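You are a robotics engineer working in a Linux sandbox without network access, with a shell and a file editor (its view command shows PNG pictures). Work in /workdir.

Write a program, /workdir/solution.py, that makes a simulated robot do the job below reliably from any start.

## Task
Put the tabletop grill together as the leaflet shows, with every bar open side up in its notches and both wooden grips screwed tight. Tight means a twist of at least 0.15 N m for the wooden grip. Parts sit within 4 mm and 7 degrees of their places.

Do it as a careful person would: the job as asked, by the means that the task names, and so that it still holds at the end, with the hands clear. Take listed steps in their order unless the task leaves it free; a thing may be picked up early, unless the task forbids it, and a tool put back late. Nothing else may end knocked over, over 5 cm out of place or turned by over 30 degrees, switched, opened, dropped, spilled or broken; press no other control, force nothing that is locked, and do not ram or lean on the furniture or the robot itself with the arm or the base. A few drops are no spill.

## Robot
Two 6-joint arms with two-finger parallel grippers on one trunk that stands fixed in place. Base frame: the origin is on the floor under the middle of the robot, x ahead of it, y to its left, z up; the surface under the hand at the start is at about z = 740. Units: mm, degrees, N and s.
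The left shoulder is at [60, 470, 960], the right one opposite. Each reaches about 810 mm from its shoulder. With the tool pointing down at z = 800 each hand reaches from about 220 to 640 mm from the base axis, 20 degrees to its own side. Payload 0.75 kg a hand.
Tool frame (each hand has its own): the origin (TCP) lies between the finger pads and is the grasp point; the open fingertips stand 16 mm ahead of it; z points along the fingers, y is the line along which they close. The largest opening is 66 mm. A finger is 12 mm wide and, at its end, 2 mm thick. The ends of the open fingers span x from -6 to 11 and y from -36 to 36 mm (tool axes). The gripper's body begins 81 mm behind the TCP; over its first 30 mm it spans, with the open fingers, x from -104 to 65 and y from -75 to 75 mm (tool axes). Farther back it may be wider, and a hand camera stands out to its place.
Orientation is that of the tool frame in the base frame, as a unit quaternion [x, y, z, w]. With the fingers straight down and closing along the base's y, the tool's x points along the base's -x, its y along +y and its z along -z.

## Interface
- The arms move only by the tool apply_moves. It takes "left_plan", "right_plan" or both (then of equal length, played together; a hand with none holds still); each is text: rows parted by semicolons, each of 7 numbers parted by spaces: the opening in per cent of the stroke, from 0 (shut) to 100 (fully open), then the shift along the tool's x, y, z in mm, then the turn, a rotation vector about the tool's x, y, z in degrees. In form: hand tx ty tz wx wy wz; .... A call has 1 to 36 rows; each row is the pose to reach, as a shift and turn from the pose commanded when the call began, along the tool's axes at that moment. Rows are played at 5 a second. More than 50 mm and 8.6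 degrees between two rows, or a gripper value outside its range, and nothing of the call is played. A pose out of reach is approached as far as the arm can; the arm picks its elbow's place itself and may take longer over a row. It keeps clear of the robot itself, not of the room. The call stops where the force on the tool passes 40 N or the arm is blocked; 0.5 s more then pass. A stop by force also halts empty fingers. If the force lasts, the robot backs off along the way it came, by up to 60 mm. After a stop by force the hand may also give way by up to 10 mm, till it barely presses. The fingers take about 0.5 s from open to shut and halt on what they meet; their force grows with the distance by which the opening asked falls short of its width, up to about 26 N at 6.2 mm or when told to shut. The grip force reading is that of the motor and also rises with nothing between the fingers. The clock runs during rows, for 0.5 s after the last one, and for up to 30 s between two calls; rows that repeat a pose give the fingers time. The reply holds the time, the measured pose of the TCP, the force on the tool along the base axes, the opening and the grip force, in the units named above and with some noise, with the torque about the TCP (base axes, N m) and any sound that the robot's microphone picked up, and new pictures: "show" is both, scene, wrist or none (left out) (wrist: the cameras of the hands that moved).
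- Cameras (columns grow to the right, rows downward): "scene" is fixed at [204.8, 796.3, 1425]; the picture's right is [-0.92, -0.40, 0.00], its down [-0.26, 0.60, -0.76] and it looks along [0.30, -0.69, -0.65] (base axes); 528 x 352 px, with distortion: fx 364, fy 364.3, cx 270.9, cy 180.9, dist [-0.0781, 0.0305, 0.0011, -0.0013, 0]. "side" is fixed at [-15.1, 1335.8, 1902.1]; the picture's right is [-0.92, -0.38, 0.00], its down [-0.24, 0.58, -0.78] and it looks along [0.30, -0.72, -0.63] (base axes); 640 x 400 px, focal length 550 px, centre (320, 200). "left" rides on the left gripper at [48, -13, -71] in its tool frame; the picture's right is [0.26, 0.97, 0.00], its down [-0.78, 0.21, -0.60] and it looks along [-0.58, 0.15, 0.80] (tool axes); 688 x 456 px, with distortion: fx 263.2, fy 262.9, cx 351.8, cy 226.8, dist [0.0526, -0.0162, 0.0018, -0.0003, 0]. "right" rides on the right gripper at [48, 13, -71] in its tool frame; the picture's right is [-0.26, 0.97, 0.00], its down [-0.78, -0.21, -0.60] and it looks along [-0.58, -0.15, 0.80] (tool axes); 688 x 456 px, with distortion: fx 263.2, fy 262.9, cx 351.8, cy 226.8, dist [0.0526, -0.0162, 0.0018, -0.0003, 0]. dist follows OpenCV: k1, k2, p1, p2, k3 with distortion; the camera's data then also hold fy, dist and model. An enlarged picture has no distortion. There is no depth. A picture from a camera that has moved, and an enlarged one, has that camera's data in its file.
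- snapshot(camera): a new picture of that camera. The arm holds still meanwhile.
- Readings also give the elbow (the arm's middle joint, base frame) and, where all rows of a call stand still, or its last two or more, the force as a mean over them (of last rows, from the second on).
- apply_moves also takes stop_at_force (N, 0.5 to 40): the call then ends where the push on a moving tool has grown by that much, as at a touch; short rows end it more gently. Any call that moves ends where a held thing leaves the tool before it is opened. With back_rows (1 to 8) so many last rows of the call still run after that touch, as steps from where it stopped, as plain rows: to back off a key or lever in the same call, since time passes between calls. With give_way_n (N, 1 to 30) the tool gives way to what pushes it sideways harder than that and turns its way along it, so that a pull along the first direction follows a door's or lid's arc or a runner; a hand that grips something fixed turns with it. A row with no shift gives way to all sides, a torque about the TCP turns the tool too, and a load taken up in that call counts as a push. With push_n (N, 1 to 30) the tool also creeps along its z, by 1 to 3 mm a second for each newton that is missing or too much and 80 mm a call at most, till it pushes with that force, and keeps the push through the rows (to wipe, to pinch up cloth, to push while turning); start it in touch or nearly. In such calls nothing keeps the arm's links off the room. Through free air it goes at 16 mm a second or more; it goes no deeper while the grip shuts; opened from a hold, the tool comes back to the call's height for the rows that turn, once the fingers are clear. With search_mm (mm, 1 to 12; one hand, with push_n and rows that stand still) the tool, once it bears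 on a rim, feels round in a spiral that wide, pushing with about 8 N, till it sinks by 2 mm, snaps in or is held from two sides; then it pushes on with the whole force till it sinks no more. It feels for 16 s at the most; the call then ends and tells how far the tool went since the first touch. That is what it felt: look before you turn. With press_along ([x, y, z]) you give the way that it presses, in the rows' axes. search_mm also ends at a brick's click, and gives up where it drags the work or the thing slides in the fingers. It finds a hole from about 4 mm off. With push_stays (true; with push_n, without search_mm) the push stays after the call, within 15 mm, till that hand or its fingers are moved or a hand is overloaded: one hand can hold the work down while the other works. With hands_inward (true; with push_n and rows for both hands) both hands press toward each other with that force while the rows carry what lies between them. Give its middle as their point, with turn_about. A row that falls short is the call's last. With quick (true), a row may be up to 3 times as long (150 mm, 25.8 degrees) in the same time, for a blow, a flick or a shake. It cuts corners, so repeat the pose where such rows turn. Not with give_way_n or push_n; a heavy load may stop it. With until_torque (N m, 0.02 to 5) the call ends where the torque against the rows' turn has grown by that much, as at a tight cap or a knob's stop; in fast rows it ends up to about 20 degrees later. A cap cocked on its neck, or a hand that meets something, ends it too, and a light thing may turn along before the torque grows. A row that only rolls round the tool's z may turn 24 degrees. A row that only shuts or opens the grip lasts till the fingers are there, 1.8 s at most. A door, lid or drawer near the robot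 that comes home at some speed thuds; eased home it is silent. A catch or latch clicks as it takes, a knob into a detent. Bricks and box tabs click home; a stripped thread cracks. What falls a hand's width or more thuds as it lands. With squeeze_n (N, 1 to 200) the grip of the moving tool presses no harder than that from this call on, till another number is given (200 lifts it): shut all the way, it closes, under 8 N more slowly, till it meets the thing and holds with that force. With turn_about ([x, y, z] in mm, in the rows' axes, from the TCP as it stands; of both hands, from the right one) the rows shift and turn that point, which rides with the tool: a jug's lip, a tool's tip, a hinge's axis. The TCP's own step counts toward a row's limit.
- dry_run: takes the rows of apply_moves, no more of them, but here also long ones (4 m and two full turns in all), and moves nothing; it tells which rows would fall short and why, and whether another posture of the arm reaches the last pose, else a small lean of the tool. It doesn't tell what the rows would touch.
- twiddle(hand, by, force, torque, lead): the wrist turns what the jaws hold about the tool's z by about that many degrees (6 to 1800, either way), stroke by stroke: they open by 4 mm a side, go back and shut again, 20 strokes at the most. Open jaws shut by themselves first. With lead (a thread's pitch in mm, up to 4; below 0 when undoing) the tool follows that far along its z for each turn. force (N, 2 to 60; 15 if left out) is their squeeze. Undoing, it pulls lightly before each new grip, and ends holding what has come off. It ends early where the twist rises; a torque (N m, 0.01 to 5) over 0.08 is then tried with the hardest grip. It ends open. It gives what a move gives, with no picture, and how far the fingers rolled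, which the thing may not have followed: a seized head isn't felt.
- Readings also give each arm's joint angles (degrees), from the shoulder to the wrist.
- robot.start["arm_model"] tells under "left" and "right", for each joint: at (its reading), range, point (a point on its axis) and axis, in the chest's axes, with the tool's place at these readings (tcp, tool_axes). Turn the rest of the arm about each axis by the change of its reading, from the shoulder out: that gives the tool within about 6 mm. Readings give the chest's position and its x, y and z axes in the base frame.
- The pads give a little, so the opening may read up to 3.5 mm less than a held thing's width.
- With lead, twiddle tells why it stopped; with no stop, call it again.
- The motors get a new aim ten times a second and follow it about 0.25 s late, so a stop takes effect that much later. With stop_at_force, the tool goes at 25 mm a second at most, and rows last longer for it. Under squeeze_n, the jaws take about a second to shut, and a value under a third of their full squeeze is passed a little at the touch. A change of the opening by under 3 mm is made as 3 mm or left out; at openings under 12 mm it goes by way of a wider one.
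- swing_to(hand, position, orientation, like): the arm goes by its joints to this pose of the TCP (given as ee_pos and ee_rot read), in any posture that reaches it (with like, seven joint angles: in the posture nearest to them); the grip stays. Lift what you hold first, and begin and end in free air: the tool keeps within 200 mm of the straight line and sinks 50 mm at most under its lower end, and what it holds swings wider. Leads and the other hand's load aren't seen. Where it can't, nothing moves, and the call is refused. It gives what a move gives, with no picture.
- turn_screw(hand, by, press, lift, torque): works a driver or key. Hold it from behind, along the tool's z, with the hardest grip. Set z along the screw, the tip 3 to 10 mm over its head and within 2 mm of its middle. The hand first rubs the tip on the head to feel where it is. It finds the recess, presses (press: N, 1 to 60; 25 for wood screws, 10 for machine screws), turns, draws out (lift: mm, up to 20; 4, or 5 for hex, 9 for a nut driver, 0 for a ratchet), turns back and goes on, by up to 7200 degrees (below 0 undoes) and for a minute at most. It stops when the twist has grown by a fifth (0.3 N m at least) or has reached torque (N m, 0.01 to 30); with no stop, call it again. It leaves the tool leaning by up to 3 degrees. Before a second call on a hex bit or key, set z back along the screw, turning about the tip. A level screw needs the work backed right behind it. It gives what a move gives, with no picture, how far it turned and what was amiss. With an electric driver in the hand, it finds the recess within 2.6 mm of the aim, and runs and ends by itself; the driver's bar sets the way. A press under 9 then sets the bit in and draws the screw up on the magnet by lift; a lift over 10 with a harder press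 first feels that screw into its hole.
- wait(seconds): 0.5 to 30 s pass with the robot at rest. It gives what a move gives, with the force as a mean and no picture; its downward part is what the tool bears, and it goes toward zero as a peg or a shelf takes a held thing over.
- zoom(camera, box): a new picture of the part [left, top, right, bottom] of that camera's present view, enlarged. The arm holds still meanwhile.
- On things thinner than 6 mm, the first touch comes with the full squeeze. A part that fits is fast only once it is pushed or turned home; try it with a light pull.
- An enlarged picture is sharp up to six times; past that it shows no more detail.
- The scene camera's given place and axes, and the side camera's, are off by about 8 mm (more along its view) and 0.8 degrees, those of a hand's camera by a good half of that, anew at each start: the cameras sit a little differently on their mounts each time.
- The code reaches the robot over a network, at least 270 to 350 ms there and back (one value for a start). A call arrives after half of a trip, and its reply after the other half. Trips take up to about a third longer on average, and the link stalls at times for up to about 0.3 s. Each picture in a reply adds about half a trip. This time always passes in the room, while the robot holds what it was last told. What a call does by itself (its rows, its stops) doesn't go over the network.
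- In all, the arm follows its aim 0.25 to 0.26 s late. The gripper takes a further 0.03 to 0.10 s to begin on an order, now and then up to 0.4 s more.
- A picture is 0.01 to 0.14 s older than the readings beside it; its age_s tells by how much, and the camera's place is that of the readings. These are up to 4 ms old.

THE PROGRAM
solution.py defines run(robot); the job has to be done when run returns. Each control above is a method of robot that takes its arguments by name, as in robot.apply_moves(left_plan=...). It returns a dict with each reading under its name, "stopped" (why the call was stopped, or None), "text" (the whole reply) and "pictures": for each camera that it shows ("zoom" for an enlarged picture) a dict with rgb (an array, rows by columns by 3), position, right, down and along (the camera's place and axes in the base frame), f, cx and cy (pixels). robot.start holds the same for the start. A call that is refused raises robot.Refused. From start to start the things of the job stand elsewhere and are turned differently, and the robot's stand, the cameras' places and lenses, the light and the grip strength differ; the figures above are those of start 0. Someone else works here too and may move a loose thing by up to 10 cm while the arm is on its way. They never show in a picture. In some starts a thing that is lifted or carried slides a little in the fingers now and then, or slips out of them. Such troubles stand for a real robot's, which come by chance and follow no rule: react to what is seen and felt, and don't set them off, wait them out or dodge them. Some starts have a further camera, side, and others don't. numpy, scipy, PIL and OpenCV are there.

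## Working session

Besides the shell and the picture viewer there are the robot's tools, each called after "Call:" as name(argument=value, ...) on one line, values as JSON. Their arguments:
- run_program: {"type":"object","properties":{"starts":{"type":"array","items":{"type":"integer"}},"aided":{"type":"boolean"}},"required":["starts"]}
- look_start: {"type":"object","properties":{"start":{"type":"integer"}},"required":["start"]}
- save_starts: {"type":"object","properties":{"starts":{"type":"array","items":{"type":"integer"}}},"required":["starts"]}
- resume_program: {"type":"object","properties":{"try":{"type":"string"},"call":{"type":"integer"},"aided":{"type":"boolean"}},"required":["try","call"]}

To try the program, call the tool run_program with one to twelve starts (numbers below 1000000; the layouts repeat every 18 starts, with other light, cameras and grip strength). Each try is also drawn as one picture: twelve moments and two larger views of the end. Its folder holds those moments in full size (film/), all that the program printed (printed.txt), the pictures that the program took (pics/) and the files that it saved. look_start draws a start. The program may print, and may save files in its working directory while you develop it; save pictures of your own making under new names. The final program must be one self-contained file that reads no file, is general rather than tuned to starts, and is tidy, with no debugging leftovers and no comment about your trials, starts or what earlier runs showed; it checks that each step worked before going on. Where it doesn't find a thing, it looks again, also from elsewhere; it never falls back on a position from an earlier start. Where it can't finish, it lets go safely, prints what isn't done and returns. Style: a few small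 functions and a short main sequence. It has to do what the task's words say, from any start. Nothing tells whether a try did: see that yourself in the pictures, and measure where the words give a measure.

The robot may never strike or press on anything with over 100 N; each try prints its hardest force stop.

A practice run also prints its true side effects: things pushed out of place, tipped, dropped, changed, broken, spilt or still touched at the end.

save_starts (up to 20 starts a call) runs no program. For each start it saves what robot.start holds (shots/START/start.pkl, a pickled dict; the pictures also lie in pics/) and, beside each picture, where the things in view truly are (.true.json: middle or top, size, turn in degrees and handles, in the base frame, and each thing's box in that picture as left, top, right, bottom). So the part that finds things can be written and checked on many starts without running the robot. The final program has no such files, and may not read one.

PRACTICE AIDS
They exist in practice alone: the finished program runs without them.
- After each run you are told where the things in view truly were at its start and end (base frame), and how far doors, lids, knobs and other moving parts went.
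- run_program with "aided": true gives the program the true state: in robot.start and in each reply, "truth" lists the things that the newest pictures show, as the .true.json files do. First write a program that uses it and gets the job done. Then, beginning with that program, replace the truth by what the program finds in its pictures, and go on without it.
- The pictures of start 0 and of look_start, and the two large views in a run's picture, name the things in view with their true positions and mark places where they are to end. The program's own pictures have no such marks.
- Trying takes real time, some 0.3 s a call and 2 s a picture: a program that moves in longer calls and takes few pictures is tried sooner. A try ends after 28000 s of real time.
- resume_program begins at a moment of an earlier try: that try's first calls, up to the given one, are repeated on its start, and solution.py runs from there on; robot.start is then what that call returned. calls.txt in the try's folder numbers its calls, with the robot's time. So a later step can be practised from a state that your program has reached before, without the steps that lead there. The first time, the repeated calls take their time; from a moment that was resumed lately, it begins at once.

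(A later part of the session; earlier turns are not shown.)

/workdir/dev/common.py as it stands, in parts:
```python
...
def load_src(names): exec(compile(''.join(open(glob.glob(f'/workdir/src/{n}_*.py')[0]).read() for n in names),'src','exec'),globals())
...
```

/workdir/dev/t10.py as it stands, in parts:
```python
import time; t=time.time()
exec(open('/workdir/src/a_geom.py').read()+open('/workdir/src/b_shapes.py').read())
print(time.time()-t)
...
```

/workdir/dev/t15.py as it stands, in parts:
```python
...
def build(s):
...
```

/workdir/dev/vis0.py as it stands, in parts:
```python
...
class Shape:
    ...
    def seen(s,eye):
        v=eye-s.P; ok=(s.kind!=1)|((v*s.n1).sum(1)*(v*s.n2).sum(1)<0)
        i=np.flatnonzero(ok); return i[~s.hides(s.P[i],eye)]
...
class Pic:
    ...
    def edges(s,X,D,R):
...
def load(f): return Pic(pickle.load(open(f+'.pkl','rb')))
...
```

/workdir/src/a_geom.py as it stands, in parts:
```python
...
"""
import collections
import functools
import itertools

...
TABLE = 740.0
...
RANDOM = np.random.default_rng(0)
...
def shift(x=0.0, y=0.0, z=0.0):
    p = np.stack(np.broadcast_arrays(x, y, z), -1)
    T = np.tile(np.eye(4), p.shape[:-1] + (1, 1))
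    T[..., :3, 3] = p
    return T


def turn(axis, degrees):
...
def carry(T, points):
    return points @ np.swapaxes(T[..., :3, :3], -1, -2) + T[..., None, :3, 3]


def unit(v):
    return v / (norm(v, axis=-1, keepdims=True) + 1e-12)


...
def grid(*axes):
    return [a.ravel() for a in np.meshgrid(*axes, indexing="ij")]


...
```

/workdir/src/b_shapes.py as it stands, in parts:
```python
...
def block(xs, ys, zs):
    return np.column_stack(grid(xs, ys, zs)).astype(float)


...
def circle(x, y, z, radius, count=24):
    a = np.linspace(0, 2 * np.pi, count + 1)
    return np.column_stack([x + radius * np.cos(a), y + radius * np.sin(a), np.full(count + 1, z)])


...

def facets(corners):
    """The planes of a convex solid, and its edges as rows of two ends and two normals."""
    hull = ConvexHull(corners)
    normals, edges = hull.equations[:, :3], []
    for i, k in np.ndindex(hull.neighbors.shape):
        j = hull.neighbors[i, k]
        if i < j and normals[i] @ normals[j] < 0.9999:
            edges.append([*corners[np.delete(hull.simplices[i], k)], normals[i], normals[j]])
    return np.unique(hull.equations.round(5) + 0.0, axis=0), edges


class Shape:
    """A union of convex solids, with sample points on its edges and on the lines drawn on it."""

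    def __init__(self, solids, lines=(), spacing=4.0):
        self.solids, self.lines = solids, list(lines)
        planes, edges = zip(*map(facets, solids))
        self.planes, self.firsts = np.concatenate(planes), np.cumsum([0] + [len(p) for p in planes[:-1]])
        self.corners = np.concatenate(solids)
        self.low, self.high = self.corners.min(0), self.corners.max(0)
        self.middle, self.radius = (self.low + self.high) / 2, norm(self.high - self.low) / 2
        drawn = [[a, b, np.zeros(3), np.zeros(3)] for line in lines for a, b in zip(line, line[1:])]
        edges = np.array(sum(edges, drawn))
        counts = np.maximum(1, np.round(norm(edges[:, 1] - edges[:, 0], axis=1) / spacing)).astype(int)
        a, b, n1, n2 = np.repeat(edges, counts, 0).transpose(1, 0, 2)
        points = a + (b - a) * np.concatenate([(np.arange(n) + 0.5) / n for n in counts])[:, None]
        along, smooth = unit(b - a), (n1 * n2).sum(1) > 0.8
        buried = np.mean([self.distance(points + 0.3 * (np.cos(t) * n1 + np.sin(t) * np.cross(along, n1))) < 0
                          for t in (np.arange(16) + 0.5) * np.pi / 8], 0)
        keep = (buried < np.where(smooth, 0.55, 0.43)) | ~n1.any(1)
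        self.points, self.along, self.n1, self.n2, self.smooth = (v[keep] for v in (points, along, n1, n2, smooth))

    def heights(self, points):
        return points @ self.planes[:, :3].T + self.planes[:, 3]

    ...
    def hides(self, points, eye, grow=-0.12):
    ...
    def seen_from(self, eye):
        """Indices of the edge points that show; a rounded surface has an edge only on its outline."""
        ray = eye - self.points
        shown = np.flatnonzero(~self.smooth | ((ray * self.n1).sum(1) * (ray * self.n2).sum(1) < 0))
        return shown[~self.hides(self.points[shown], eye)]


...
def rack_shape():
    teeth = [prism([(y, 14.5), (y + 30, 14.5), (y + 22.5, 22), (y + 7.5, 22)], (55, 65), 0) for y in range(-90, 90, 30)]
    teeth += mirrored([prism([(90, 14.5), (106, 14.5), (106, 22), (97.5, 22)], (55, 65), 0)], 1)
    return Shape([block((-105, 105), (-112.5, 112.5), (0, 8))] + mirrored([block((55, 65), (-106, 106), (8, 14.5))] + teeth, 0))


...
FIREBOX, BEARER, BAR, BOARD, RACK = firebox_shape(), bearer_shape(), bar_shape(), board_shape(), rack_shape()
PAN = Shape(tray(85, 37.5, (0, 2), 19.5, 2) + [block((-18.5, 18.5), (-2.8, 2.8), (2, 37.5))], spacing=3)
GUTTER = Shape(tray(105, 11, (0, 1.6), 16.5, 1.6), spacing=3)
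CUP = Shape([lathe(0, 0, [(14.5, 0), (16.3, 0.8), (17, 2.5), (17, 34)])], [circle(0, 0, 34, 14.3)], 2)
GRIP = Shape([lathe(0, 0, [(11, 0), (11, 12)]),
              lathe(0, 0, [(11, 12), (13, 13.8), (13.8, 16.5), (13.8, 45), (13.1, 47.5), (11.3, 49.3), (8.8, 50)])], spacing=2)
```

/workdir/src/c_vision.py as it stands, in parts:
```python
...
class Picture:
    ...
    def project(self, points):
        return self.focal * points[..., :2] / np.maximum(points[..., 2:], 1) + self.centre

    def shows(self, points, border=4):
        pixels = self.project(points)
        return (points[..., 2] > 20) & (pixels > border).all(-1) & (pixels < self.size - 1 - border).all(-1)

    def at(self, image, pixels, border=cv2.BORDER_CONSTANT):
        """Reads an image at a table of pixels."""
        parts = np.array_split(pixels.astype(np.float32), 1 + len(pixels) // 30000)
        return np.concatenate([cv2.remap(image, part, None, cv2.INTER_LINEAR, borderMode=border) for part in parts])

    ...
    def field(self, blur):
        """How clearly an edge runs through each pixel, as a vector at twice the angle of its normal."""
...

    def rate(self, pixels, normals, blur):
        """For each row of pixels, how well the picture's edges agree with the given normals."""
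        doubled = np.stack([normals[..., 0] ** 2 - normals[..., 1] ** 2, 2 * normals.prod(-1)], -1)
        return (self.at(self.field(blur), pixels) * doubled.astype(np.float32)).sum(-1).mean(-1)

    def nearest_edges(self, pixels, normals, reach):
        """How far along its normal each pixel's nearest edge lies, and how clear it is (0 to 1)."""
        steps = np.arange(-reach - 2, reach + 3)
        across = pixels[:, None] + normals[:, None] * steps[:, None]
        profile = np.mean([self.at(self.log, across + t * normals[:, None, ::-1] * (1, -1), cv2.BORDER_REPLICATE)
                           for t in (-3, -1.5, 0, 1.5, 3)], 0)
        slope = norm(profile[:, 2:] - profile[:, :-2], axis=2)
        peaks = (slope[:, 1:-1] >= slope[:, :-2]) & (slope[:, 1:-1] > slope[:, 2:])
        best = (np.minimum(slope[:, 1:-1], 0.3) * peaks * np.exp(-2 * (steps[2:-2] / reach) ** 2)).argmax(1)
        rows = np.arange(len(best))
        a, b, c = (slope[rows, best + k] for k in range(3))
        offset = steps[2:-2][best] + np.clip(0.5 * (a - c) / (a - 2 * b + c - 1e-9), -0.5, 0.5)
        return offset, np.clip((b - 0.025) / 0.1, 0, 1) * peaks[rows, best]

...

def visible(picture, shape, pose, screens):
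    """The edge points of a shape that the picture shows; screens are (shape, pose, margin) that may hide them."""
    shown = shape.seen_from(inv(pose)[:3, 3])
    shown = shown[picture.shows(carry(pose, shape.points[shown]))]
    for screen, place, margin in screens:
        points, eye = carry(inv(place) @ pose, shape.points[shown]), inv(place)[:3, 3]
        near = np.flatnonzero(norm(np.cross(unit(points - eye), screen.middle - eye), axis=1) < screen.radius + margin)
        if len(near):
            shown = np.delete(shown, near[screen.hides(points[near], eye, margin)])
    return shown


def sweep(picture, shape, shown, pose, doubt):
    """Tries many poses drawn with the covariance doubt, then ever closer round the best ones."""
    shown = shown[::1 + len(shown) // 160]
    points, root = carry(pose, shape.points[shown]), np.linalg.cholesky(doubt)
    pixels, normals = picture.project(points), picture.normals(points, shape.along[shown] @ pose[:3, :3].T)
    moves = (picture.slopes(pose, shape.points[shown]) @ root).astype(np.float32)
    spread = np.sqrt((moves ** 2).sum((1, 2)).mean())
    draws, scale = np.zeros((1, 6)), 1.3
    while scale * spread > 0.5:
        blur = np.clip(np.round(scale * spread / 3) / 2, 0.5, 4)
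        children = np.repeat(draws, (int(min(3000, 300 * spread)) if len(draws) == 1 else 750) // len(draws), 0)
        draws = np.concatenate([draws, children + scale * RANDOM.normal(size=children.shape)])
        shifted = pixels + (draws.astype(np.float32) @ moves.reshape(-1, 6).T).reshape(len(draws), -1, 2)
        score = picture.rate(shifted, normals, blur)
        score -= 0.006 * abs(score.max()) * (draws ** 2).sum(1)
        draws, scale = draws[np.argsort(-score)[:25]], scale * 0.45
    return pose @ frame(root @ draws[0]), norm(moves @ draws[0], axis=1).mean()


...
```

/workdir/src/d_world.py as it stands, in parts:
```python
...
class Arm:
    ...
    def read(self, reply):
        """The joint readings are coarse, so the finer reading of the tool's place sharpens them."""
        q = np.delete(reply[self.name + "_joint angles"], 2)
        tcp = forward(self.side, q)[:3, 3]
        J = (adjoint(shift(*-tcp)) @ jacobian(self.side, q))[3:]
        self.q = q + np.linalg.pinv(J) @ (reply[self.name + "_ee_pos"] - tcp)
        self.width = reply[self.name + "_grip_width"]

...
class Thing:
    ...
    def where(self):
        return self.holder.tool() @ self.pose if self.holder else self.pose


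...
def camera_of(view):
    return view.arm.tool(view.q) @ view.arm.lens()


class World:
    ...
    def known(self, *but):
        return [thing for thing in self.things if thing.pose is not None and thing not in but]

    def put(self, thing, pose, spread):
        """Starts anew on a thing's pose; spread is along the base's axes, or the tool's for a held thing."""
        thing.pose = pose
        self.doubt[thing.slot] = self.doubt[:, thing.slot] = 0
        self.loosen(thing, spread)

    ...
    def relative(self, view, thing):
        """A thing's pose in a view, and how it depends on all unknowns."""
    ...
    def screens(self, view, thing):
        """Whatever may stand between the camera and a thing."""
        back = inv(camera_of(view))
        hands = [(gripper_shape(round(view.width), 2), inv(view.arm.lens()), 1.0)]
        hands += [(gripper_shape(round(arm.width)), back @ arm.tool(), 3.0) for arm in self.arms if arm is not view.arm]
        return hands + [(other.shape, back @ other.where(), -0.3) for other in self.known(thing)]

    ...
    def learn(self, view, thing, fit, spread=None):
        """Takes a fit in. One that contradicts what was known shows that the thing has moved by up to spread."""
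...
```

View /workdir/pics/m.png

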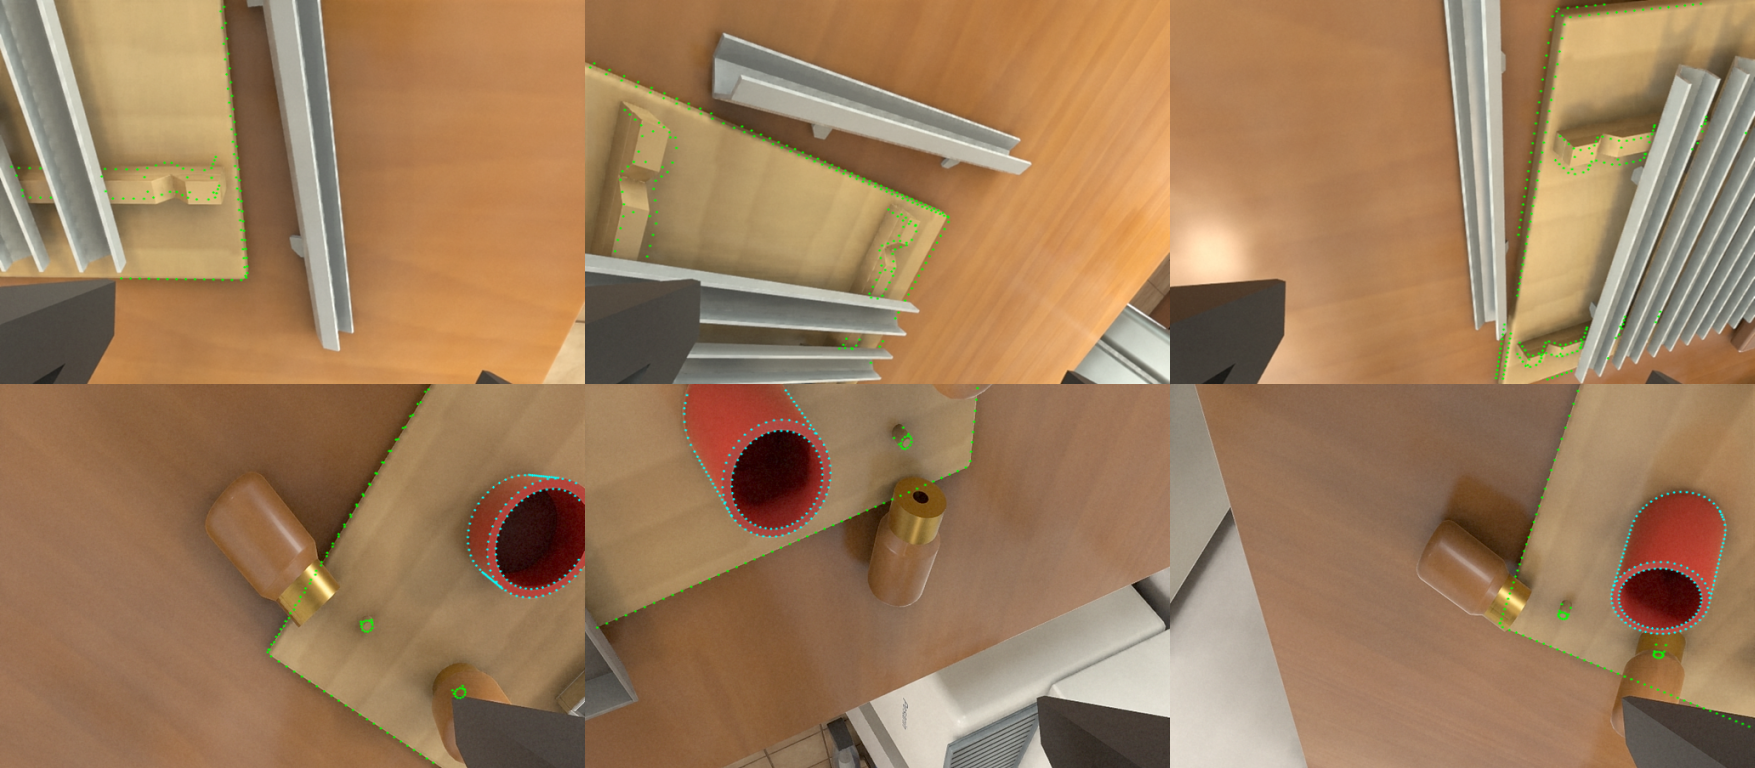

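```bash
cd /workdir; python3 - <<'EOF'
p='/workdir/src/b_shapes.py'; s=open(p).read()
s=s.replace("(55, 65)","(56, 64)")
s=s.replace('''def facets(corners):''','''def skin(solids, spacing):
    """Points spread over the edges and faces of convex solids."""
    points = []
    for solid in solids:
        for triangle in solid[ConvexHull(solid).simplices]:
            n = int(norm(triangle - np.roll(triangle, 1, 0), axis=1).max() / spacing * 1.5) + 1
            points.append(np.array([(i, j, n - i - j) for i in range(n + 1) for j in range(n + 1 - i)]) @ triangle / n)
    corners = np.concatenate(solids)
    points = np.concatenate(points)
    return np.concatenate([corners, points[np.unique(np.round(points / spacing), axis=0, return_index=True)[1]]])


def facets(corners):''')
s=s.replace('''        self.middle, self.radius = (self.low + self.high) / 2, norm(self.high - self.low) / 2
''','''        self.middle, self.radius = (self.low + self.high) / 2, norm(self.high - self.low) / 2
''')
open(p,'w').write(s)
p='/workdir/src/c_vision.py'; s=open(p).read()
s=s.replace('''    def nearest_edges(self''','''    def tint(self, points, weights):
        """How well the colours at each row of points suit a thing, from -1 to 1."""
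        colours = self.at(self.log, self.project(points))
        return (np.clip(colours @ weights[:3] + weights[3], -1, 1) * self.shows(points)).mean(-1)

    def nearest_edges(self''')
open(p,'w').write(s)
EOF
cat > src/e_parts.py <<'EOF'
# ---------------------------------------------------------------- the parts and their places

Kind = collections.namedtuple("Kind", "name shape tint core stances spins grasps", defaults=[None])
Grasp = collections.namedtuple("Grasp", "tool opening width cost")

GREY, RED, YELLOW = np.array([-6, 0, 6, 2.3]), np.array([3, -3, 0, -1.9]), np.array([0, 5, -5, -2.0])
UPRIGHT, ONE_WAY = np.eye(4)[None], np.eye(4)[None]
BOTH_WAYS, ALL_ROUND = turn("z", [0, 180]), turn("z", np.arange(0, 360, 15))
DOWN = turn("y", 180)

RACK_SEATS = shift(0, np.arange(-90, 91, 30), 14.5)
HOLDER_SEATS = shift(0, [56, 94], 8)


def loaded(carrier, part, seats):
    return Shape(carrier.solids + [carry(seat, solid) for seat in seats for solid in part.solids], spacing=6)


BOX = Kind("firebox", FIREBOX, GREY, block((-100, 0, 100), (-30, 17, 65), [60]), UPRIGHT, ONE_WAY)
PARTS_BOARD = Kind("parts board", loaded(BOARD, BEARER, HOLDER_SEATS), GREY, block((-110, -40, 40, 110), (56, 94), [26]), UPRIGHT, ONE_WAY)
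BAR_RACK = Kind("bar rack", loaded(RACK, BAR, RACK_SEATS), GREY, block((-70, 70), (-90, -30, 0, 30, 90), [24]), UPRIGHT, BOTH_WAYS)
COAL_PAN = Kind("coal pan", PAN, GREY, block((-72, -25, 25, 72), (-25, 25), [10]), UPRIGHT, BOTH_WAYS)
GREASE_CUP = Kind("grease cup", CUP, RED, block((-9, 9), (-9, 9), (8, 26)), np.array([np.eye(4), turn("y", 90)]), ALL_ROUND)
GREASE_GUTTER = Kind("gutter", GUTTER, GREY, block(np.linspace(-95, 95, 8), [0], [8]), turn("x", [0, 90]), BOTH_WAYS)
NOTCHED_BEARER = Kind("bearer", BEARER, GREY, block(np.linspace(-115, 115, 8), [0], [18]), turn("x", [0, 90]), BOTH_WAYS)
GRILL_BAR = Kind("bar", BAR, GREY, block(np.linspace(-80, 80, 8), [0], [9]), turn("x", [0, 61, 90, 180]), BOTH_WAYS)
WOODEN_GRIP = Kind("wooden grip", GRIP, YELLOW, block((-5, 5), (-5, 5), (5, 32)), np.array([np.eye(4), turn("y", 90)]), ALL_ROUND)


EOF
cat > src/f_search.py <<'EOF'
# ---------------------------------------------------------------- searching

class Relief:
    """The height of whatever stands on the table, on a grid of one millimetre."""

    def __init__(self, solids):
        self.maps = {0: np.full((1600, 1000), TABLE, np.float32)}
        for solid in sorted(solids, key=lambda solid: solid[:, 2].max()):
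            cv2.fillConvexPoly(self.maps[0], cv2.convexHull(self.cells(solid)), solid[:, 2].max())

    @staticmethod
    def cells(points):
        return np.clip(points[..., :2] + (0.5, 800.5), 0, (999, 1599)).astype(np.int32)

    def room(self, points, margin=0):
        """How far each row of points could sink if all that stands there were wider by margin."""
        if margin not in self.maps:
            self.maps[margin] = cv2.dilate(self.maps[0], cv2.getStructuringElement(cv2.MORPH_ELLIPSE, (2 * margin + 1,) * 2))
        cells = self.cells(points)
        return (points[..., 2] - self.maps[margin][cells[..., 1], cells[..., 0]]).min(-1)


def relief_of(things, solids=()):
    return Relief([carry(thing.pose, s) for thing in things if not thing.holder for s in thing.shape.solids] + list(solids))


def lowered(relief, shape, poses):
    """The poses at which a shape comes to rest when it is let down from the given ones."""
    return shift(z=-relief.room(carry(poses, shape.skin[::1 + len(shape.skin) // 60]))) @ poses


def edge_scores(picture, shape, poses, blur):
    """A rough match of many poses: it takes all edges that face the camera as seen."""
    some = slice(None, None, 1 + len(shape.points) // 300)
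    ray = -(poses[:, None, :3, 3] @ poses[:, :3, :3]) - shape.points[some]
    a, b = (ray * shape.n1[some]).sum(2), (ray * shape.n2[some]).sum(2)
    facing = np.where(shape.smooth[some], a * b < 0, np.maximum(a, b) >= 0)
    points = carry(poses, shape.points[some])
    normals = picture.normals(points, shape.along[some] @ np.swapaxes(poses[:, :3, :3], 1, 2))
    return picture.rate(picture.project(points), normals * facing[..., None], blur) / (facing.mean(1) + 1e-3)


def guesses(world, view, kind):
    """The resting poses of a kind of thing that best suit a picture's colours and edges."""
    picture, back, shape = view.picture, inv(camera_of(view)), kind.shape
    relief, middle = relief_of(world.known()), kind.core.mean(0)
    pitch = 3 + shape.radius / 40
    x, y = grid(np.arange(150, 850, pitch), np.arange(-700, 700, pitch))
    spots = np.column_stack([x, y, middle[2] - relief.room(np.column_stack([x, y, 0 * x])[:, None])])
    spots = spots[picture.tint(carry(back, spots)[:, None], kind.tint) > (0 if shape.radius < 150 else -0.99)]
    turns = np.concatenate([turn("z", np.arange(0, 360 if stance[2, 2] < 0.9 else 360 / len(kind.spins), 400 / min(100, shape.radius))) @ stance
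                            for stance in kind.stances]) @ shift(*-middle)
    i, j = (v[RANDOM.permutation(len(v))[:150000]] if 0 else v for v in grid(np.arange(len(spots)), np.arange(len(turns))))
    tints = picture.tint(carry(back, spots[i, None] + carry(turns, kind.core)[j]), kind.tint)
    best = np.argsort(-tints)[:4000]
    poses = shift(*spots[i[best]].T) @ turns[j[best]]
    for blur, keep in ((3, 40), (2, 20), (1, 20)):
        poses = lowered(relief, shape, poses)
        scores = edge_scores(picture, shape, back @ poses, blur) * (1 + picture.tint(carry(back @ poses, kind.core), kind.tint))
        best = poses[np.argsort(-scores)[:keep]]
        steps = RANDOM.normal(size=(keep * 25, 3)) * blur * (50 / shape.radius, pitch / 6, pitch / 6)
        poses = np.repeat(best, 25, 0)
        pivots = shift(*carry(poses, middle[None])[:, 0].T)
        poses = np.concatenate([best, pivots @ shift(*steps.T[1:]) @ turn("z", steps[:, 0]) @ inv(pivots) @ poses])
    return best


EOF
python3 - <<'EOF'
p='/workdir/src/b_shapes.py'; s=open(p).read()
s=s.replace('''    def heights(self, points):''','''    @functools.cached_property
    def skin(self):
        return skin(self.solids, 5)

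    def heights(self, points):''')
open(p,'w').write(s)
EOF
cd dev; cat > t18.py <<'EOF'
exec(open("t15.py").read().split("\nif __name__")[0]); load_src('ef')
KN={id(k.shape):k for k in (COAL_PAN,GREASE_CUP,GREASE_GUTTER,NOTCHED_BEARER,GRILL_BAR,WOODEN_GRIP)}
if __name__=='__main__':
  T=collections.defaultdict(list)
  for s in STARTS:
    w,V,lm,parts,tr=build(s)
    for v in V:
        for p,k,t in zip(parts+lm,[KN[id(p.shape)] for p in parts]+[BOX,PARTS_BOARD,BAR_RACK],tr+[{'tilt':0}]*3):
            M=w.relative(v,p)[0]; n=len(visible(v.picture,p.shape,M,w.screens(v,p)))
            if n<.6*len(p.shape.seen_from(inv(M)[:3,3])) or norm(M[:3,3])>560: continue
            T[k.name+(' T' if t['tilt'] else '')].append(v.picture.tint(carry(M,k.core)[None],k.tint)[0])
        X=np.column_stack([RANDOM.uniform(350,650,200),RANDOM.uniform(-550,550,200),np.full(200,740)]); r=relief_of(w.known()).room(X[:,None],40); P=carry(inv(camera_of(v)),X[r==0]); P=P[v.picture.shows(P)&(v.picture.project(P)[:,1]<150)]
        if len(P)>5:
            for n,tt in(('t grey',GREY),('t red',RED),('t yel',YELLOW)): T[n].append(np.median(v.picture.tint(P[:,None],tt)))
  for n in sorted(T): print(n,len(T[n]),np.percentile(T[n],[1,5,25,50,75,95,99]))
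EOF
python3 t18.py
```

```text
bar 538 [0.62 0.75 1.   1.   1.   1.   1.  ]
bar T 11 [0.83 0.88 1.   1.   1.   1.   1.  ]
bar rack 20 [0.6  0.6  0.64 1.   1.   1.   1.  ]
bearer 188 [0.08 0.27 0.54 0.72 0.88 1.   1.  ]
coal pan 72 [0.56 0.62 0.88 0.97 1.   1.   1.  ]
firebox 131 [0.58 0.67 1.   1.   1.   1.   1.  ]
grease cup 89 [0.64 0.72 0.82 0.91 0.97 1.   1.  ]
gutter 105 [0.56 0.7  1.   1.   1.   1.   1.  ]
parts board 39 [0.31 0.39 0.57 0.67 0.77 0.97 0.99]
t grey 215 [-1.   -1.   -1.   -1.   -1.   -0.03  1.  ]
t red 215 [-1.   -1.   -0.93 -0.85 -0.76 -0.66 -0.59]
t yel 215 [-1.   -1.   -0.43 -0.2   0.16  0.52  0.76]
wooden grip 96 [0.1  0.18 0.35 0.61 0.76 0.84 0.86]
wooden grip T 43 [-0.39 -0.32 -0.07  0.06  0.37  0.52  0.56]
```

```bash
cd /workdir; python3 - <<'EOF'
p='/workdir/src/e_parts.py'; s=open(p).read()
s=s.replace("np.array([0, 5, -5, -2.0])","np.array([-4, 8, -4, -0.6])").replace("block((-5, 5), (-5, 5), (5, 32))","circle(0, 0, 4, 9, 8)[1:]")
open(p,'w').write(s)
EOF
cd dev; sed -i 's/^        X=np.column_stack/        M=w.relative(v,lm[1])[0]; P=carry(M,block((-140,-100,0,100),(-105,-15,35),[8])); P=P[v.picture.shows(P)\&(v.picture.project(P)[:,1]<150)]\n        if len(P)>3: T["b yel"].append(np.median(v.picture.tint(P[:,None],YELLOW)));T["b grey"].append(np.median(v.picture.tint(P[:,None],GREY)))\n&/' t18.py; python3 t18.py | grep -E "yel|grip|b grey"
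```

```text
b grey 90 [-1.   -1.   -0.98 -0.38  0.63  1.    1.  ]
b yel 90 [-0.61 -0.53 -0.37 -0.22 -0.1   0.02  0.06]
t yel 215 [-0.86 -0.72 -0.61 -0.5  -0.38 -0.13  0.06]
wooden grip 96 [-0.39 -0.3  -0.12  0.2   0.44  0.51  0.56]
wooden grip T 43 [-0.79 -0.78 -0.41 -0.12  0.8   0.96  0.98]
```

```bash
cd /workdir; python3 - <<'EOF'
p='/workdir/src/f_search.py'; s=open(p).read()
i=s.index("def guesses("); s=s[:i]+'''def guesses(world, view, kind):
    """The resting poses of a kind of thing that best suit a picture's colours and edges."""
    picture, back, shape = view.picture, inv(camera_of(view)), kind.shape
    relief, middle, pitch = relief_of(world.known()), kind.core.mean(0), 3 + shape.radius / 40
    x, y = grid(np.arange(150, 850, pitch), np.arange(-700, 700, pitch))
    spots = np.column_stack([x, y, middle[2] - relief.room(np.column_stack([x, y, 0 * x])[:, None])])
    seen = carry(back, spots)
    free = ~picture.covered(world.screens(view, None, world.parts), seen) & picture.shows(seen)
    spots = spots[free & (picture.tint(seen[:, None], kind.tint) > (-0.3 if shape.radius < 150 else -2))]
    turns = np.concatenate([turn("z", np.arange(0, 360 / len(kind.spins) if stance[2, 2] > 0.9 else 360, max(3.6, 400 / shape.radius)))
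                            @ stance for stance in kind.stances]) @ shift(*-middle)
    tints = np.array([picture.tint(carry(back, spots[:, None] + carry(T, kind.core)), kind.tint) for T in turns])
    j, i = np.unravel_index(np.argsort(-(tints + 0.2 * RANDOM.random(tints.shape)).ravel())[:4000], tints.shape)
    poses = shift(*spots[i].T) @ turns[j]
    for blur, keep in ((3, 40), (2, 20), (1, 20)):
        poses = lowered(relief, shape, poses)
        scores = edge_scores(picture, shape, back @ poses, blur) * (1 + picture.tint(carry(back @ poses, kind.core), kind.tint))
        best = poses[np.argsort(-scores)[:keep]]
        steps = RANDOM.normal(size=(len(best) * 25, 3)) * blur * (50 / shape.radius, pitch / 6, pitch / 6)
        poses = np.repeat(best, 25, 0)
        pivots = shift(*carry(poses, middle[None])[:, 0].T)
        poses = np.concatenate([best, pivots @ shift(*steps.T[1:]) @ turn("z", steps[:, 0]) @ inv(pivots) @ poses])
    return best


'''
open(p,'w').write(s)
EOF
sed -n '/def screens/,/def fit/p' src/d_world.py
```

```text
    def screens(self, view, thing):
        """Whatever may stand between the camera and a thing."""
        back = inv(camera_of(view))
        hands = [(gripper_shape(round(view.width), 2), inv(view.arm.lens()), 1.0)]
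        hands += [(gripper_shape(round(arm.width)), back @ arm.tool(), 3.0) for arm in self.arms if arm is not view.arm]
        return hands + [(other.shape, back @ other.where(), -0.3) for other in self.known(thing)]

    def fit(self, view, thing, spread):
```

```bash
cd /workdir; python3 - <<'EOF'
p='/workdir/src/c_vision.py'; s=open(p).read()
i=s.index("def visible("); j=s.index("def sweep(")
s=s[:i]+'''def unhidden(picture, points, screens):
    """Indices of the points that the picture shows; screens are (shape, pose, margin) that may hide them."""
    shown = np.flatnonzero(picture.shows(points))
    for screen, place, margin in screens:
        own, eye = carry(inv(place), points[shown]), inv(place)[:3, 3]
        near = np.flatnonzero(norm(np.cross(unit(own - eye), screen.middle - eye), axis=1) < screen.radius + margin)
        if len(near):
            shown = np.delete(shown, near[screen.hides(own[near], eye, margin)])
    return shown


def visible(picture, shape, pose, screens):
    shown = shape.seen_from(inv(pose)[:3, 3])
    return shown[unhidden(picture, carry(pose, shape.points[shown]), screens)]


'''+s[j:]
s=s.replace('''    def rate(self, pixels''','''    def without(self, pixels):
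        """A copy that is blind to the edges at these pixels."""
        blind, mask = copy.copy(self), np.zeros(self.size[::-1], np.uint8)
        mask[tuple(np.round(pixels).astype(int).T[::-1])] = 1
        blind.fields = {0: self.field(0) * (1 - cv2.dilate(mask, np.ones((5, 5), np.uint8)))[..., None]}
        return blind

    def rate(self, pixels''')
s=s.replace("colours = self.at(self.log, self.project(points))\n        return (np.clip(colours @ weights[:3] + weights[3], -1, 1) * self.shows(points)).mean(-1)","colours = self.at(self.log, self.project(points))\n        return (np.clip(colours @ weights[:3] + weights[3], -1, 1) * self.shows(points)).mean(-1)")
open(p,'w').write(s)
p='/workdir/src/a_geom.py'; s=open(p).read()
s=s.replace("import collections\n","import collections\nimport copy\n"); open(p,'w').write(s)
p='/workdir/src/d_world.py'; s=open(p).read()
s=s.replace('''    def put(self, thing''','''    def save(self):
        return self.doubt.copy(), [arm.errors.copy() for arm in self.arms], [thing.pose for thing in self.things]

    def restore(self, saved):
        self.doubt = saved[0].copy()
        for arm, errors in zip(self.arms, saved[1]):
            arm.errors = errors.copy()
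        for thing, pose in zip(self.things, saved[2]):
            thing.pose = pose

    def put(self, thing''')
open(p,'w').write(s)
p='/workdir/src/f_search.py'; s=open(p).read()
i=s.index("def guesses("); s=s[:i]+'''def unexplained(world, view):
    """The view's picture without the edges of the things that are known."""
    points = [np.zeros((0, 3))]
    for thing in world.known():
        pose = world.relative(view, thing)[0]
        points.append(carry(pose, thing.shape.points[visible(view.picture, thing.shape, pose, world.screens(view, thing))]))
    return view.picture.without(view.picture.project(np.concatenate(points)))


def starting_poses(world, view, kind, relief):
    """Resting poses all over the table at which the picture has the colour of a kind of thing."""
    picture, back, middle, radius = view.picture, inv(camera_of(view)), kind.core.mean(0), kind.shape.radius
    x, y = grid(np.arange(150, 850, 3 + radius / 40), np.arange(-700, 700, 3 + radius / 40))
    spots = np.column_stack([x, y, middle[2] - relief.room(np.column_stack([x, y, 0 * x])[:, None])])
    spots = spots[picture.tint(carry(back, spots)[:, None], kind.tint) > (0.05 if radius < 150 else -2)]
    spots = spots[unhidden(picture, carry(back, spots), world.screens(view, None)[:2])]
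    yaws = np.arange(0, 360, max(3.6, 400 / radius))
    turns = np.concatenate([turn("z", yaws[yaws < 360 / (len(kind.spins) if stance[2, 2] > 0.9 else 1)]) @ stance
                            for stance in kind.stances]) @ shift(*-middle)
    if not len(spots):
        return turns[:0]
    tints = np.array([picture.tint(carry(back, spots[:, None] + carry(T, kind.core)), kind.tint) for T in turns])
    j, i = np.unravel_index(np.argsort(-(tints + 0.2 * RANDOM.random(tints.shape)).ravel())[:4000], tints.shape)
    return shift(*spots[i].T) @ turns[j]


def guesses(world, view, kind, picture):
    """A few unlike resting poses that suit the picture's colours and edges best."""
    relief, back, shape = relief_of(world.known()), inv(camera_of(view)), kind.shape
    poses, found = starting_poses(world, view, kind, relief), []
    for blur in (3, 2, 1) if len(poses) else ():
        poses = lowered(relief, shape, poses)
        scores = edge_scores(picture, shape, back @ poses, blur) * (1 + picture.tint(carry(back @ poses, kind.core), kind.tint))
        found = distinct(poses, scores, shape, 8 * blur, 4 * (4 - blur))
        pivots = np.repeat([pose @ shift(*shape.middle) for _, pose in found], 50, 0)
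        yaw, dx, dy = RANDOM.normal(size=(3, len(pivots))) * blur * [[50 / shape.radius], [1], [1]]
        places = shift(*pivots[:, :3, 3].T)
        poses = shift(dx, dy) @ places @ turn("z", yaw) @ inv(places) @ pivots @ shift(*-shape.middle)
    return found[:3]


def distinct(poses, scores, shape, count, apart):
    """The best poses with their scores, leaving out those close to a better one."""
    ends = carry(poses, np.array([shape.middle, shape.high]))
    scores, found = scores.copy(), []
    while len(found) < count and scores.max() > -9:
        best = scores.argmax()
        found.append((scores[best], poses[best]))
        scores[norm(ends - ends[best], axis=2).max(1) < apart] = -9
    return found


def confirm(world, thing, pose, spread, views):
    """Places a thing, refines its pose in all views that show most of it, and tells how well it suits them."""
    world.put(thing, pose, spread)
    marks = []
    for view in views:
        pose = world.relative(view, thing)[0]
        if not view.picture.shows(carry(pose, thing.shape.middle[None]))[0]:
            continue
        fit = world.fit(view, thing, SLACK)
        if fit and fit.count > 0.5 * len(thing.shape.seen_from(inv(pose)[:3, 3])):
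            marks.append((fit.quality, view.picture.tint(carry(fit.pose, thing.kind.core)[None], thing.kind.tint)[0]))
            if fit.quality > 0.4:
                world.learn(view, thing, fit)
    return np.array(marks).reshape(-1, 2)


'''
s=s.replace("class Relief:","SLACK = (0.1, 0.1, 0.1, 0.4, 0.4, 0.4)\n\n\nclass Relief:")
open(p,'w').write(s)
EOF
cd dev; cat > t19.py <<'EOF'
# hunt statistics: per kind, true vs false guesses
exec(open("t18.py").read().split("\nif __name__")[0])
import sys
R=[]
for s in STARTS[int(sys.argv[1])::2]:
    w,V,lm,parts,tr=build(s)
    for p in parts: p.kind=KN[id(p.shape)]
    for p,t in zip(parts,tr):
        if t['tilt'] and p.shape is GRIP: p.pose=None
        elif t['tilt']:
            if t['tilt']>50: p.pose=p.pose@shift(z=6.5)@turn('x',-61)@shift(z=-6.5)
            confirm(w,p,p.pose,(6,6,3,4,4,3),V)
    for p,t in zip(parts,tr):
        if p.shape is BEARER and t['centre'][1]<max(u['centre'][1] for u in tr if u['name']==t['name']): continue
        if p.shape is BAR and t['centre'][2]==761 and t['centre'][1]<max(u['centre'][1] for u in tr if u['name']==t['name'] and u['centre'][2]==761): continue
        S=w.save(); p.pose=None; S1=w.save()
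        for vi,v in enumerate(V):
            if (v.arm.side>0)==(p.shape is BAR) or vi%8<3: continue
            t0=time.time(); G=guesses(w,v,p.kind,unexplained(w,v)); dt=time.time()-t0
            c=carry(inv(camera_of(v)),np.array([t['centre']],float)); inview=len(unhidden(v.picture,c,w.screens(v,p)))
            for rank,(sc,pose) in enumerate(G):
                m=confirm(w,p,pose,(5,5,3,4,4,3),[v]+[u for u in V if u is not v and u.arm is v.arm]); e=norm(carry(p.pose,p.shape.middle[None])[0]-t['centre'])
                R.append((s,p.kind.name+(' T' if t['tilt'] else ''),vi,inview,rank,sc,m,e,dt,p.pose)); w.restore(S1)
        w.restore(S)
    pickle.dump(R,open(f'hunt{sys.argv[1]}.pkl','wb')); print(s,flush=True)
EOF
export OMP_NUM_THREADS=1 OPENBLAS_NUM_THREADS=1; (timeout 560 python3 t19.py 0 & timeout 560 python3 t19.py 1; wait) 2>&1 | tail -30
```

```text
1
0
2
3
4
5
6
7
8
9
10
13
14
15
16
17
```

```bash
cd /workdir/dev; cat > t20.py <<'EOF'
import pickle,numpy as np,collections
np.set_printoptions(precision=2,suppress=True,linewidth=170)
R=pickle.load(open('hunt0.pkl','rb'))+pickle.load(open('hunt1.pkl','rb'))
for n in sorted({r[1] for r in R}):
    X=[r for r in R if r[1]==n and len(r[6])]
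    tr=[r for r in X if r[7]<7]; fa=[r for r in X if r[7]>=7]
    iv={(r[0],r[2]) for r in X if r[3]}; hit={(r[0],r[2]) for r in tr}; top={(r[0],r[2]) for r in tr if r[4]==0}
    print(n,'in view',len(iv),'hit',len(hit&iv),'top',len(top&iv),'starts',len({r[0] for r in tr}),'/',len({r[0] for r in X}),'dt',np.mean([r[8] for r in X]).round(2))
    for name,f in(('score',lambda r:r[5]),('q',lambda r:r[6][:,0].mean()),('tint',lambda r:r[6][:,1].mean()),('n',lambda r:len(r[6]))):
        print('   ',name,'true',np.percentile([f(r) for r in tr],[0,5,25,50]),'false',np.percentile([f(r) for r in fa],[50,90,98,100]))
    o=sorted(fa,key=lambda r:-r[6][:,0].mean()*min(1,r[5]*3))[:4]; print('    worst',[(r[0],r[2],round(r[5],2),r[6].mean(0),len(r[6]),round(r[7])) for r in o])
EOF
python3 t20.py | sed 's/np.float64//g;s/np.float32//g;s/array//g'
```

```text
bar in view 52 hit 11 top 10 starts 8 / 16 dt 1.55
    score true [0.97 0.99 1.07 1.12] false [1.04 1.33 1.52 1.59]
    q true [0.73 0.74 0.76 0.82] false [0.51 0.75 0.84 0.87]
    tint true [0.92 0.92 0.93 0.95] false [0.94 1.   1.   1.  ]
    n true [3.  4.5 5.  5. ] false [4. 6. 7. 7.]
    worst [(3, 4, (0.83), ([0.87, 0.94]), 3, 11), (16, 5, (0.96), ([0.87, 0.84]), 5, 11), (1, 5, (1.11), ([0.86, 0.97]), 4, 7), (9, 4, (1.16), ([0.86, 0.92]), 6, 7)]
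bar T in view 12 hit 7 top 4 starts 3 / 3 dt 1.41
    score true [0.9  0.99 1.21 1.32] false [1.02 1.38 1.45 1.48]
    q true [0.52 0.58 0.7  0.76] false [0.45 0.71 0.82 0.83]
    tint true [0.86 0.89 0.94 0.99] false [0.97 1.   1.   1.  ]
    n true [4. 4. 4. 5.] false [4.   5.   5.36 6.  ]
    worst [(15, 4, (1.27), ([0.83, 0.92]), 3, 8), (9, 6, (1.24), ([0.81, 1.  ]), 5, 10), (9, 5, (1.25), ([0.74, 0.93]), 5, 8), (3, 3, (0.76), ([0.72, 0.99]), 2, 661)]
bearer in view 58 hit 1 top 1 starts 1 / 16 dt 0.82
    score true [0.73 0.73 0.74 0.76] false [0.83 1.13 1.4  1.54]
    q true [0.53 0.54 0.58 0.62] false [0.28 0.48 0.62 0.67]
    tint true [0.95 0.95 0.95 0.96] false [0.82 1.   1.   1.  ]
    n true [7. 7. 7. 7.] false [3. 4. 8. 8.]
    worst [(5, 15, (1.05), ([0.67, 1.  ]), 1, 708), (17, 15, (1.15), ([0.67, 1.  ]), 1, 620), (5, 15, (1.12), ([0.67, 1.  ]), 1, 688), (17, 15, (1.19), ([0.65, 1.  ]), 1, 640)]
coal pan in view 51 hit 31 top 31 starts 14 / 16 dt 0.67
    score true [0.53 0.68 0.9  1.03] false [0.59 0.74 0.81 0.86]
    q true [0.6  0.65 0.69 0.73] false [0.3  0.42 0.58 0.61]
    tint true [0.75 0.88 0.93 0.95] false [0.84 1.   1.   1.  ]
    n true [3. 3. 4. 7.] false [3. 7. 7. 8.]
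    worst [(2, 11, (0.65), ([0.61, 1.  ]), 2, 474), (2, 11, (0.73), ([0.6 , 0.91]), 2, 489), (10, 12, (0.86), ([0.6 , 0.96]), 7, 8), (15, 11, (0.73), ([0.58, 0.72]), 2, 508)]
grease cup in view 69 hit 69 top 69 starts 16 / 16 dt 0.28
    score true [0.28 0.73 1.05 1.43] false [0.07 0.14 0.29 0.32]
    q true [0.2  0.29 0.36 0.53] false [0.36 0.43 0.43 0.43]
    tint true [0.44 0.65 0.81 0.88] false [-0.86 -0.1   0.31  0.41]
    n true [4. 4. 6. 6.] false [6. 7. 7. 7.]
    worst [(17, 11, (0.32), ([0.25, 0.41]), 7, 14), (6, 11, (0.11), ([ 0.43, -0.16]), 6, 19), (6, 11, (0.11), ([ 0.43, -0.78]), 5, 30), (6, 11, (0.12), ([ 0.36, -0.15]), 6, 18)]
gutter in view 62 hit 47 top 43 starts 16 / 16 dt 1.0
    score true [0.56 0.83 1.17 1.31] false [1.16 1.36 1.41 1.44]
    q true [0.54 0.63 0.73 0.77] false [0.42 0.72 0.83 0.87]
    tint true [0.83 0.89 0.97 1.  ] false [0.88 1.   1.   1.  ]
    n true [4. 4. 5. 6.] false [3.5 6.  7.5 8. ]
    worst [(9, 12, (1.14), ([0.87, 0.95]), 5, 10), (8, 14, (1.09), ([0.85, 1.  ]), 5, 8), (17, 15, (1.09), ([0.85, 1.  ]), 1, 536), (6, 11, (0.96), ([0.82, 1.  ]), 5, 8)]
wooden grip in view 63 hit 40 top 23 starts 16 / 16 dt 0.44
    score true [0.27 0.34 0.5  0.57] false [0.42 0.69 0.85 1.23]
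    q true [0.45 0.56 0.71 0.77] false [0.38 0.72 0.8  0.84]
    tint true [0.02 0.04 0.11 0.16] false [0.1  0.64 0.78 0.84]
    n true [2.  3.7 4.5 6. ] false [5. 6. 8. 8.]
    worst [(7, 14, (0.77), ([0.84, 0.57]), 6, 75), (7, 15, (0.85), ([0.84, 0.58]), 6, 75), (7, 13, (0.67), ([0.84, 0.58]), 6, 75), (15, 15, (0.75), ([0.82, 0.84]), 4, 96)]
wooden grip T in view 41 hit 38 top 38 starts 11 / 11 dt 0.43
    score true [0.14 0.35 0.44 0.56] false [0.32 0.46 0.52 0.61]
    q true [0.36 0.4  0.47 0.6 ] false [0.31 0.43 0.54 0.59]
    tint true [0.19 0.32 0.46 0.58] false [0.01 0.46 0.59 0.76]
    n true [2. 3. 4. 5.] false [5. 7. 7. 8.]
    worst [(10, 13, (0.4), ([ 0.52, -0.05]), 3, 105), (4, 11, (0.29), ([ 0.59, -0.  ]), 1, 999), (10, 15, (0.32), ([ 0.5 , -0.37]), 6, 156), (4, 14, (0.5), ([0.45, 0.58]), 4, 13)]
```

```bash
cd /workdir; python3 - <<'EOF'
p='/workdir/src/b_shapes.py'; s=open(p).read()
s=s.replace('''        keep = (buried < np.where(smooth, 0.55, 0.43)) | ~n1.any(1)
''','''        keep = np.flatnonzero((buried < np.where(smooth, 0.55, 0.43)) | ~n1.any(1))
        common = (along[keep] @ (along[keep].T @ along[keep]) * along[keep]).sum(1)
        keep = keep[np.argsort(RANDOM.random(len(keep)) * common ** 0.7)]
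''').replace('''    """A union of convex solids, with sample points on its edges and on the lines drawn on it."""''','''    """A union of convex solids with sample points on its edges and drawn lines, those of rare directions first."""''')
open(p,'w').write(s)
p='/workdir/src/c_vision.py'; s=open(p).read()
s=s.replace("    shown = shown[::1 + len(shown) // 160]\n","    shown = shown[:160]\n")
open(p,'w').write(s)
p='/workdir/src/f_search.py'; s=open(p).read()
s=s.replace("    some = slice(None, None, 1 + len(shape.points) // 300)\n","    some = slice(500 if shape.smooth.mean() > 0.5 else 200)\n")
i=s.index("def starting_poses("); j=s.index("def distinct(")
s=s[:i]+'''def starting_poses(world, view, kind, relief, area):
    """Resting poses within an area (x, y, radius) at which the picture has the colour of a kind of thing."""
    picture, back, middle, radius = view.picture, inv(camera_of(view)), kind.core.mean(0), kind.shape.radius
    x, y = grid(*(c + np.arange(-area[2], area[2], 3 + radius / 40) for c in area[:2]))
    spots = np.column_stack([x, y, middle[2] - relief.room(np.column_stack([x, y, 0 * x])[:, None])])
    spots = spots[picture.tint(carry(back, spots)[:, None], kind.tint) > (0.05 if radius < 150 else -2)]
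    spots = spots[unhidden(picture, carry(back, spots), world.screens(view, None))]
    yaws = np.arange(0, 360, max(3.6, 400 / radius))
    turns = np.concatenate([turn("z", yaws[yaws < 360 / (len(kind.spins) if stance[2, 2] > 0.9 else 1)]) @ stance
                            for stance in kind.stances]) @ shift(*-middle)
    poses = [turns[:0]]
    for level in (spots[:, 2] < TABLE + middle[2] + 20, spots[:, 2] >= TABLE + middle[2] + 20):
        if level.any():
            tints = np.array([picture.tint(carry(back, spots[level, None] + carry(T, kind.core)), kind.tint) for T in turns])
            j, i = np.unravel_index(np.argsort(-(tints + 0.2 * RANDOM.random(tints.shape)).ravel())[:3000], tints.shape)
            poses.append(shift(*spots[level][i].T) @ turns[j])
    return np.concatenate(poses)


def guesses(world, view, kind, area):
    """A few unlike resting poses that suit the picture's colours and unexplained edges best."""
    picture, relief, back, shape = unexplained(world, view), relief_of(world.known()), inv(camera_of(view)), kind.shape
    poses, found = starting_poses(world, view, kind, relief, area), []
    scale = picture.focal[0] / norm(carry(back, np.array([[*area[:2], TABLE]])))
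    for size in (3, 2, 1, 1) if len(poses) else ():
        poses = lowered(relief, shape, poses)
        scores = edge_scores(picture, shape, back @ poses, np.ceil(size * scale * 2.5) / 2)
        found = distinct(poses, scores * (1 + picture.tint(carry(back @ poses, kind.core), kind.tint)), shape, 8 * size, 12 / size)
        pivots = np.repeat([pose @ shift(*shape.middle) for _, pose in found], 60, 0)
        steps = RANDOM.normal(size=(4, len(pivots))) * size * (np.arange(len(pivots)) % 60 > 0)
        places = shift(*pivots[:, :3, 3].T)
        poses = shift(*steps[:2] * 0.7) @ places @ turn("z", steps[2] * 50 / shape.radius) @ inv(places) @ pivots
        poses = poses @ shift(steps[3] * shape.high[0] / 25) @ shift(*-shape.middle)
    return found[:3]


'''+s[j:]
open(p,'w').write(s)
EOF
cd dev; sed -i 's/G=guesses(w,v,p.kind,unexplained(w,v))/G=guesses(w,v,p.kind,(*lm[2 if p.shape is BAR else 1].pose[:2,3],260))/; s/        if p.shape is BEARER and t.*/        if p.shape is BEARER: continue/' t19.py
export OMP_NUM_THREADS=1 OPENBLAS_NUM_THREADS=1; (timeout 560 python3 t19.py 0 & timeout 560 python3 t19.py 1; wait) 2>&1 | grep -v '^[0-9]*$' | tail -30; python3 t20.py | sed 's/np.float64//g;s/np.float32//g;s/array//g' | grep -v '^    n'
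```

```text
bar in view 54 hit 47 top 44 starts 16 / 16 dt 0.71
    score true [0.44 0.68 0.82 0.9 ] false [0.71 0.89 0.96 0.98]
    q true [0.63 0.65 0.75 0.8 ] false [0.62 0.79 0.85 0.93]
    tint true [0.83 0.91 0.93 0.95] false [0.87 0.98 1.   1.  ]
    worst [(6, 3, (0.6), ([0.93, 0.97]), 6, 180), (10, 7, (0.81), ([0.88, 0.98]), 3, 24), (1, 3, (0.6), ([0.86, 0.97]), 5, 180), (13, 3, (0.56), ([0.85, 1.  ]), 6, 178)]
bar T in view 12 hit 12 top 7 starts 3 / 3 dt 0.68
    score true [0.54 0.55 0.71 0.92] false [0.84 1.18 1.23 1.27]
    q true [0.55 0.59 0.76 0.81] false [0.65 0.77 0.86 0.9 ]
    tint true [0.83 0.87 0.95 0.99] false [0.92 1.   1.   1.  ]
    worst [(9, 4, (1.16), ([0.9, 1. ]), 5, 7), (3, 7, (0.91), ([0.81, 0.99]), 4, 9), (9, 4, (1.15), ([0.78, 0.99]), 5, 9), (9, 6, (1.17), ([0.76, 0.98]), 5, 8)]
coal pan in view 51 hit 51 top 51 starts 16 / 16 dt 0.46
    score true [0.43 0.53 0.79 0.96] false [0.4  0.58 0.87 1.07]
    q true [0.5  0.65 0.69 0.73] false [0.29 0.4  0.46 0.65]
    tint true [0.75 0.8  0.89 0.94] false [0.58 0.98 1.   1.  ]
    worst [(6, 12, (1.07), ([0.65, 0.99]), 3, 10), (4, 14, (0.57), ([0.46, 1.  ]), 5, 46), (13, 15, (0.35), ([0.46, 0.41]), 5, 458), (9, 14, (0.51), ([0.46, 0.5 ]), 3, 46)]
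grease cup in view 69 hit 69 top 69 starts 16 / 16 dt 0.56
    score true [0.31 0.77 1.16 1.52] false [0.15 0.24 0.27 0.28]
    q true [0.25 0.3  0.37 0.53] false [0.38 0.42 0.43 0.43]
    tint true [0.39 0.68 0.8  0.87] false [-0.33 -0.17 -0.16 -0.16]
    worst [(9, 11, (0.28), ([ 0.4 , -0.73]), 4, 27), (6, 11, (0.13), ([ 0.43, -0.16]), 6, 18), (6, 11, (0.16), ([ 0.35, -0.44]), 6, 26), (6, 11, (0.09), ([ 0.25, -0.21]), 6, 24)]
gutter in view 65 hit 61 top 58 starts 16 / 16 dt 0.54
    score true [0.5  0.82 1.13 1.28] false [0.79 1.03 1.13 1.31]
    q true [0.48 0.63 0.73 0.77] false [0.65 0.74 0.82 0.83]
    tint true [0.86 0.89 0.96 1.  ] false [0.78 0.98 1.   1.  ]
    worst [(15, 11, (0.79), ([0.83, 0.91]), 6, 10), (15, 12, (1.1), ([0.82, 0.88]), 5, 11), (17, 13, (0.91), ([0.82, 1.  ]), 7, 8), (3, 13, (1.16), ([0.79, 0.78]), 4, 8)]
wooden grip in view 63 hit 34 top 22 starts 16 / 16 dt 0.64
    score true [0.14 0.35 0.48 0.54] false [0.37 0.68 0.85 1.24]
    q true [0.23 0.49 0.7  0.79] false [0.32 0.7  0.81 0.85]
    tint true [0.01 0.03 0.1  0.16] false [0.06 0.6  0.76 0.83]
    worst [(7, 12, (0.76), ([0.85, 0.58]), 6, 76), (7, 14, (0.79), ([0.83, 0.58]), 6, 76), (7, 13, (0.98), ([0.82, 0.59]), 6, 76), (2, 13, (0.68), ([0.82, 0.46]), 4, 67)]
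wooden grip T in view 41 hit 38 top 38 starts 11 / 11 dt 0.62
    score true [0.17 0.33 0.46 0.54] false [0.28 0.44 0.55 0.61]
    q true [0.35 0.39 0.47 0.56] false [0.25 0.38 0.41 0.43]
    tint true [0.08 0.29 0.44 0.54] false [-0.01  0.42  0.65  0.71]
    worst [(17, 12, (0.43), ([0.42, 0.33]), 6, 15), (15, 15, (0.34), ([0.4 , 0.49]), 4, 7), (4, 15, (0.34), ([0.39, 0.04]), 4, 11), (3, 15, (0.35), ([0.38, 0.41]), 2, 10)]
```

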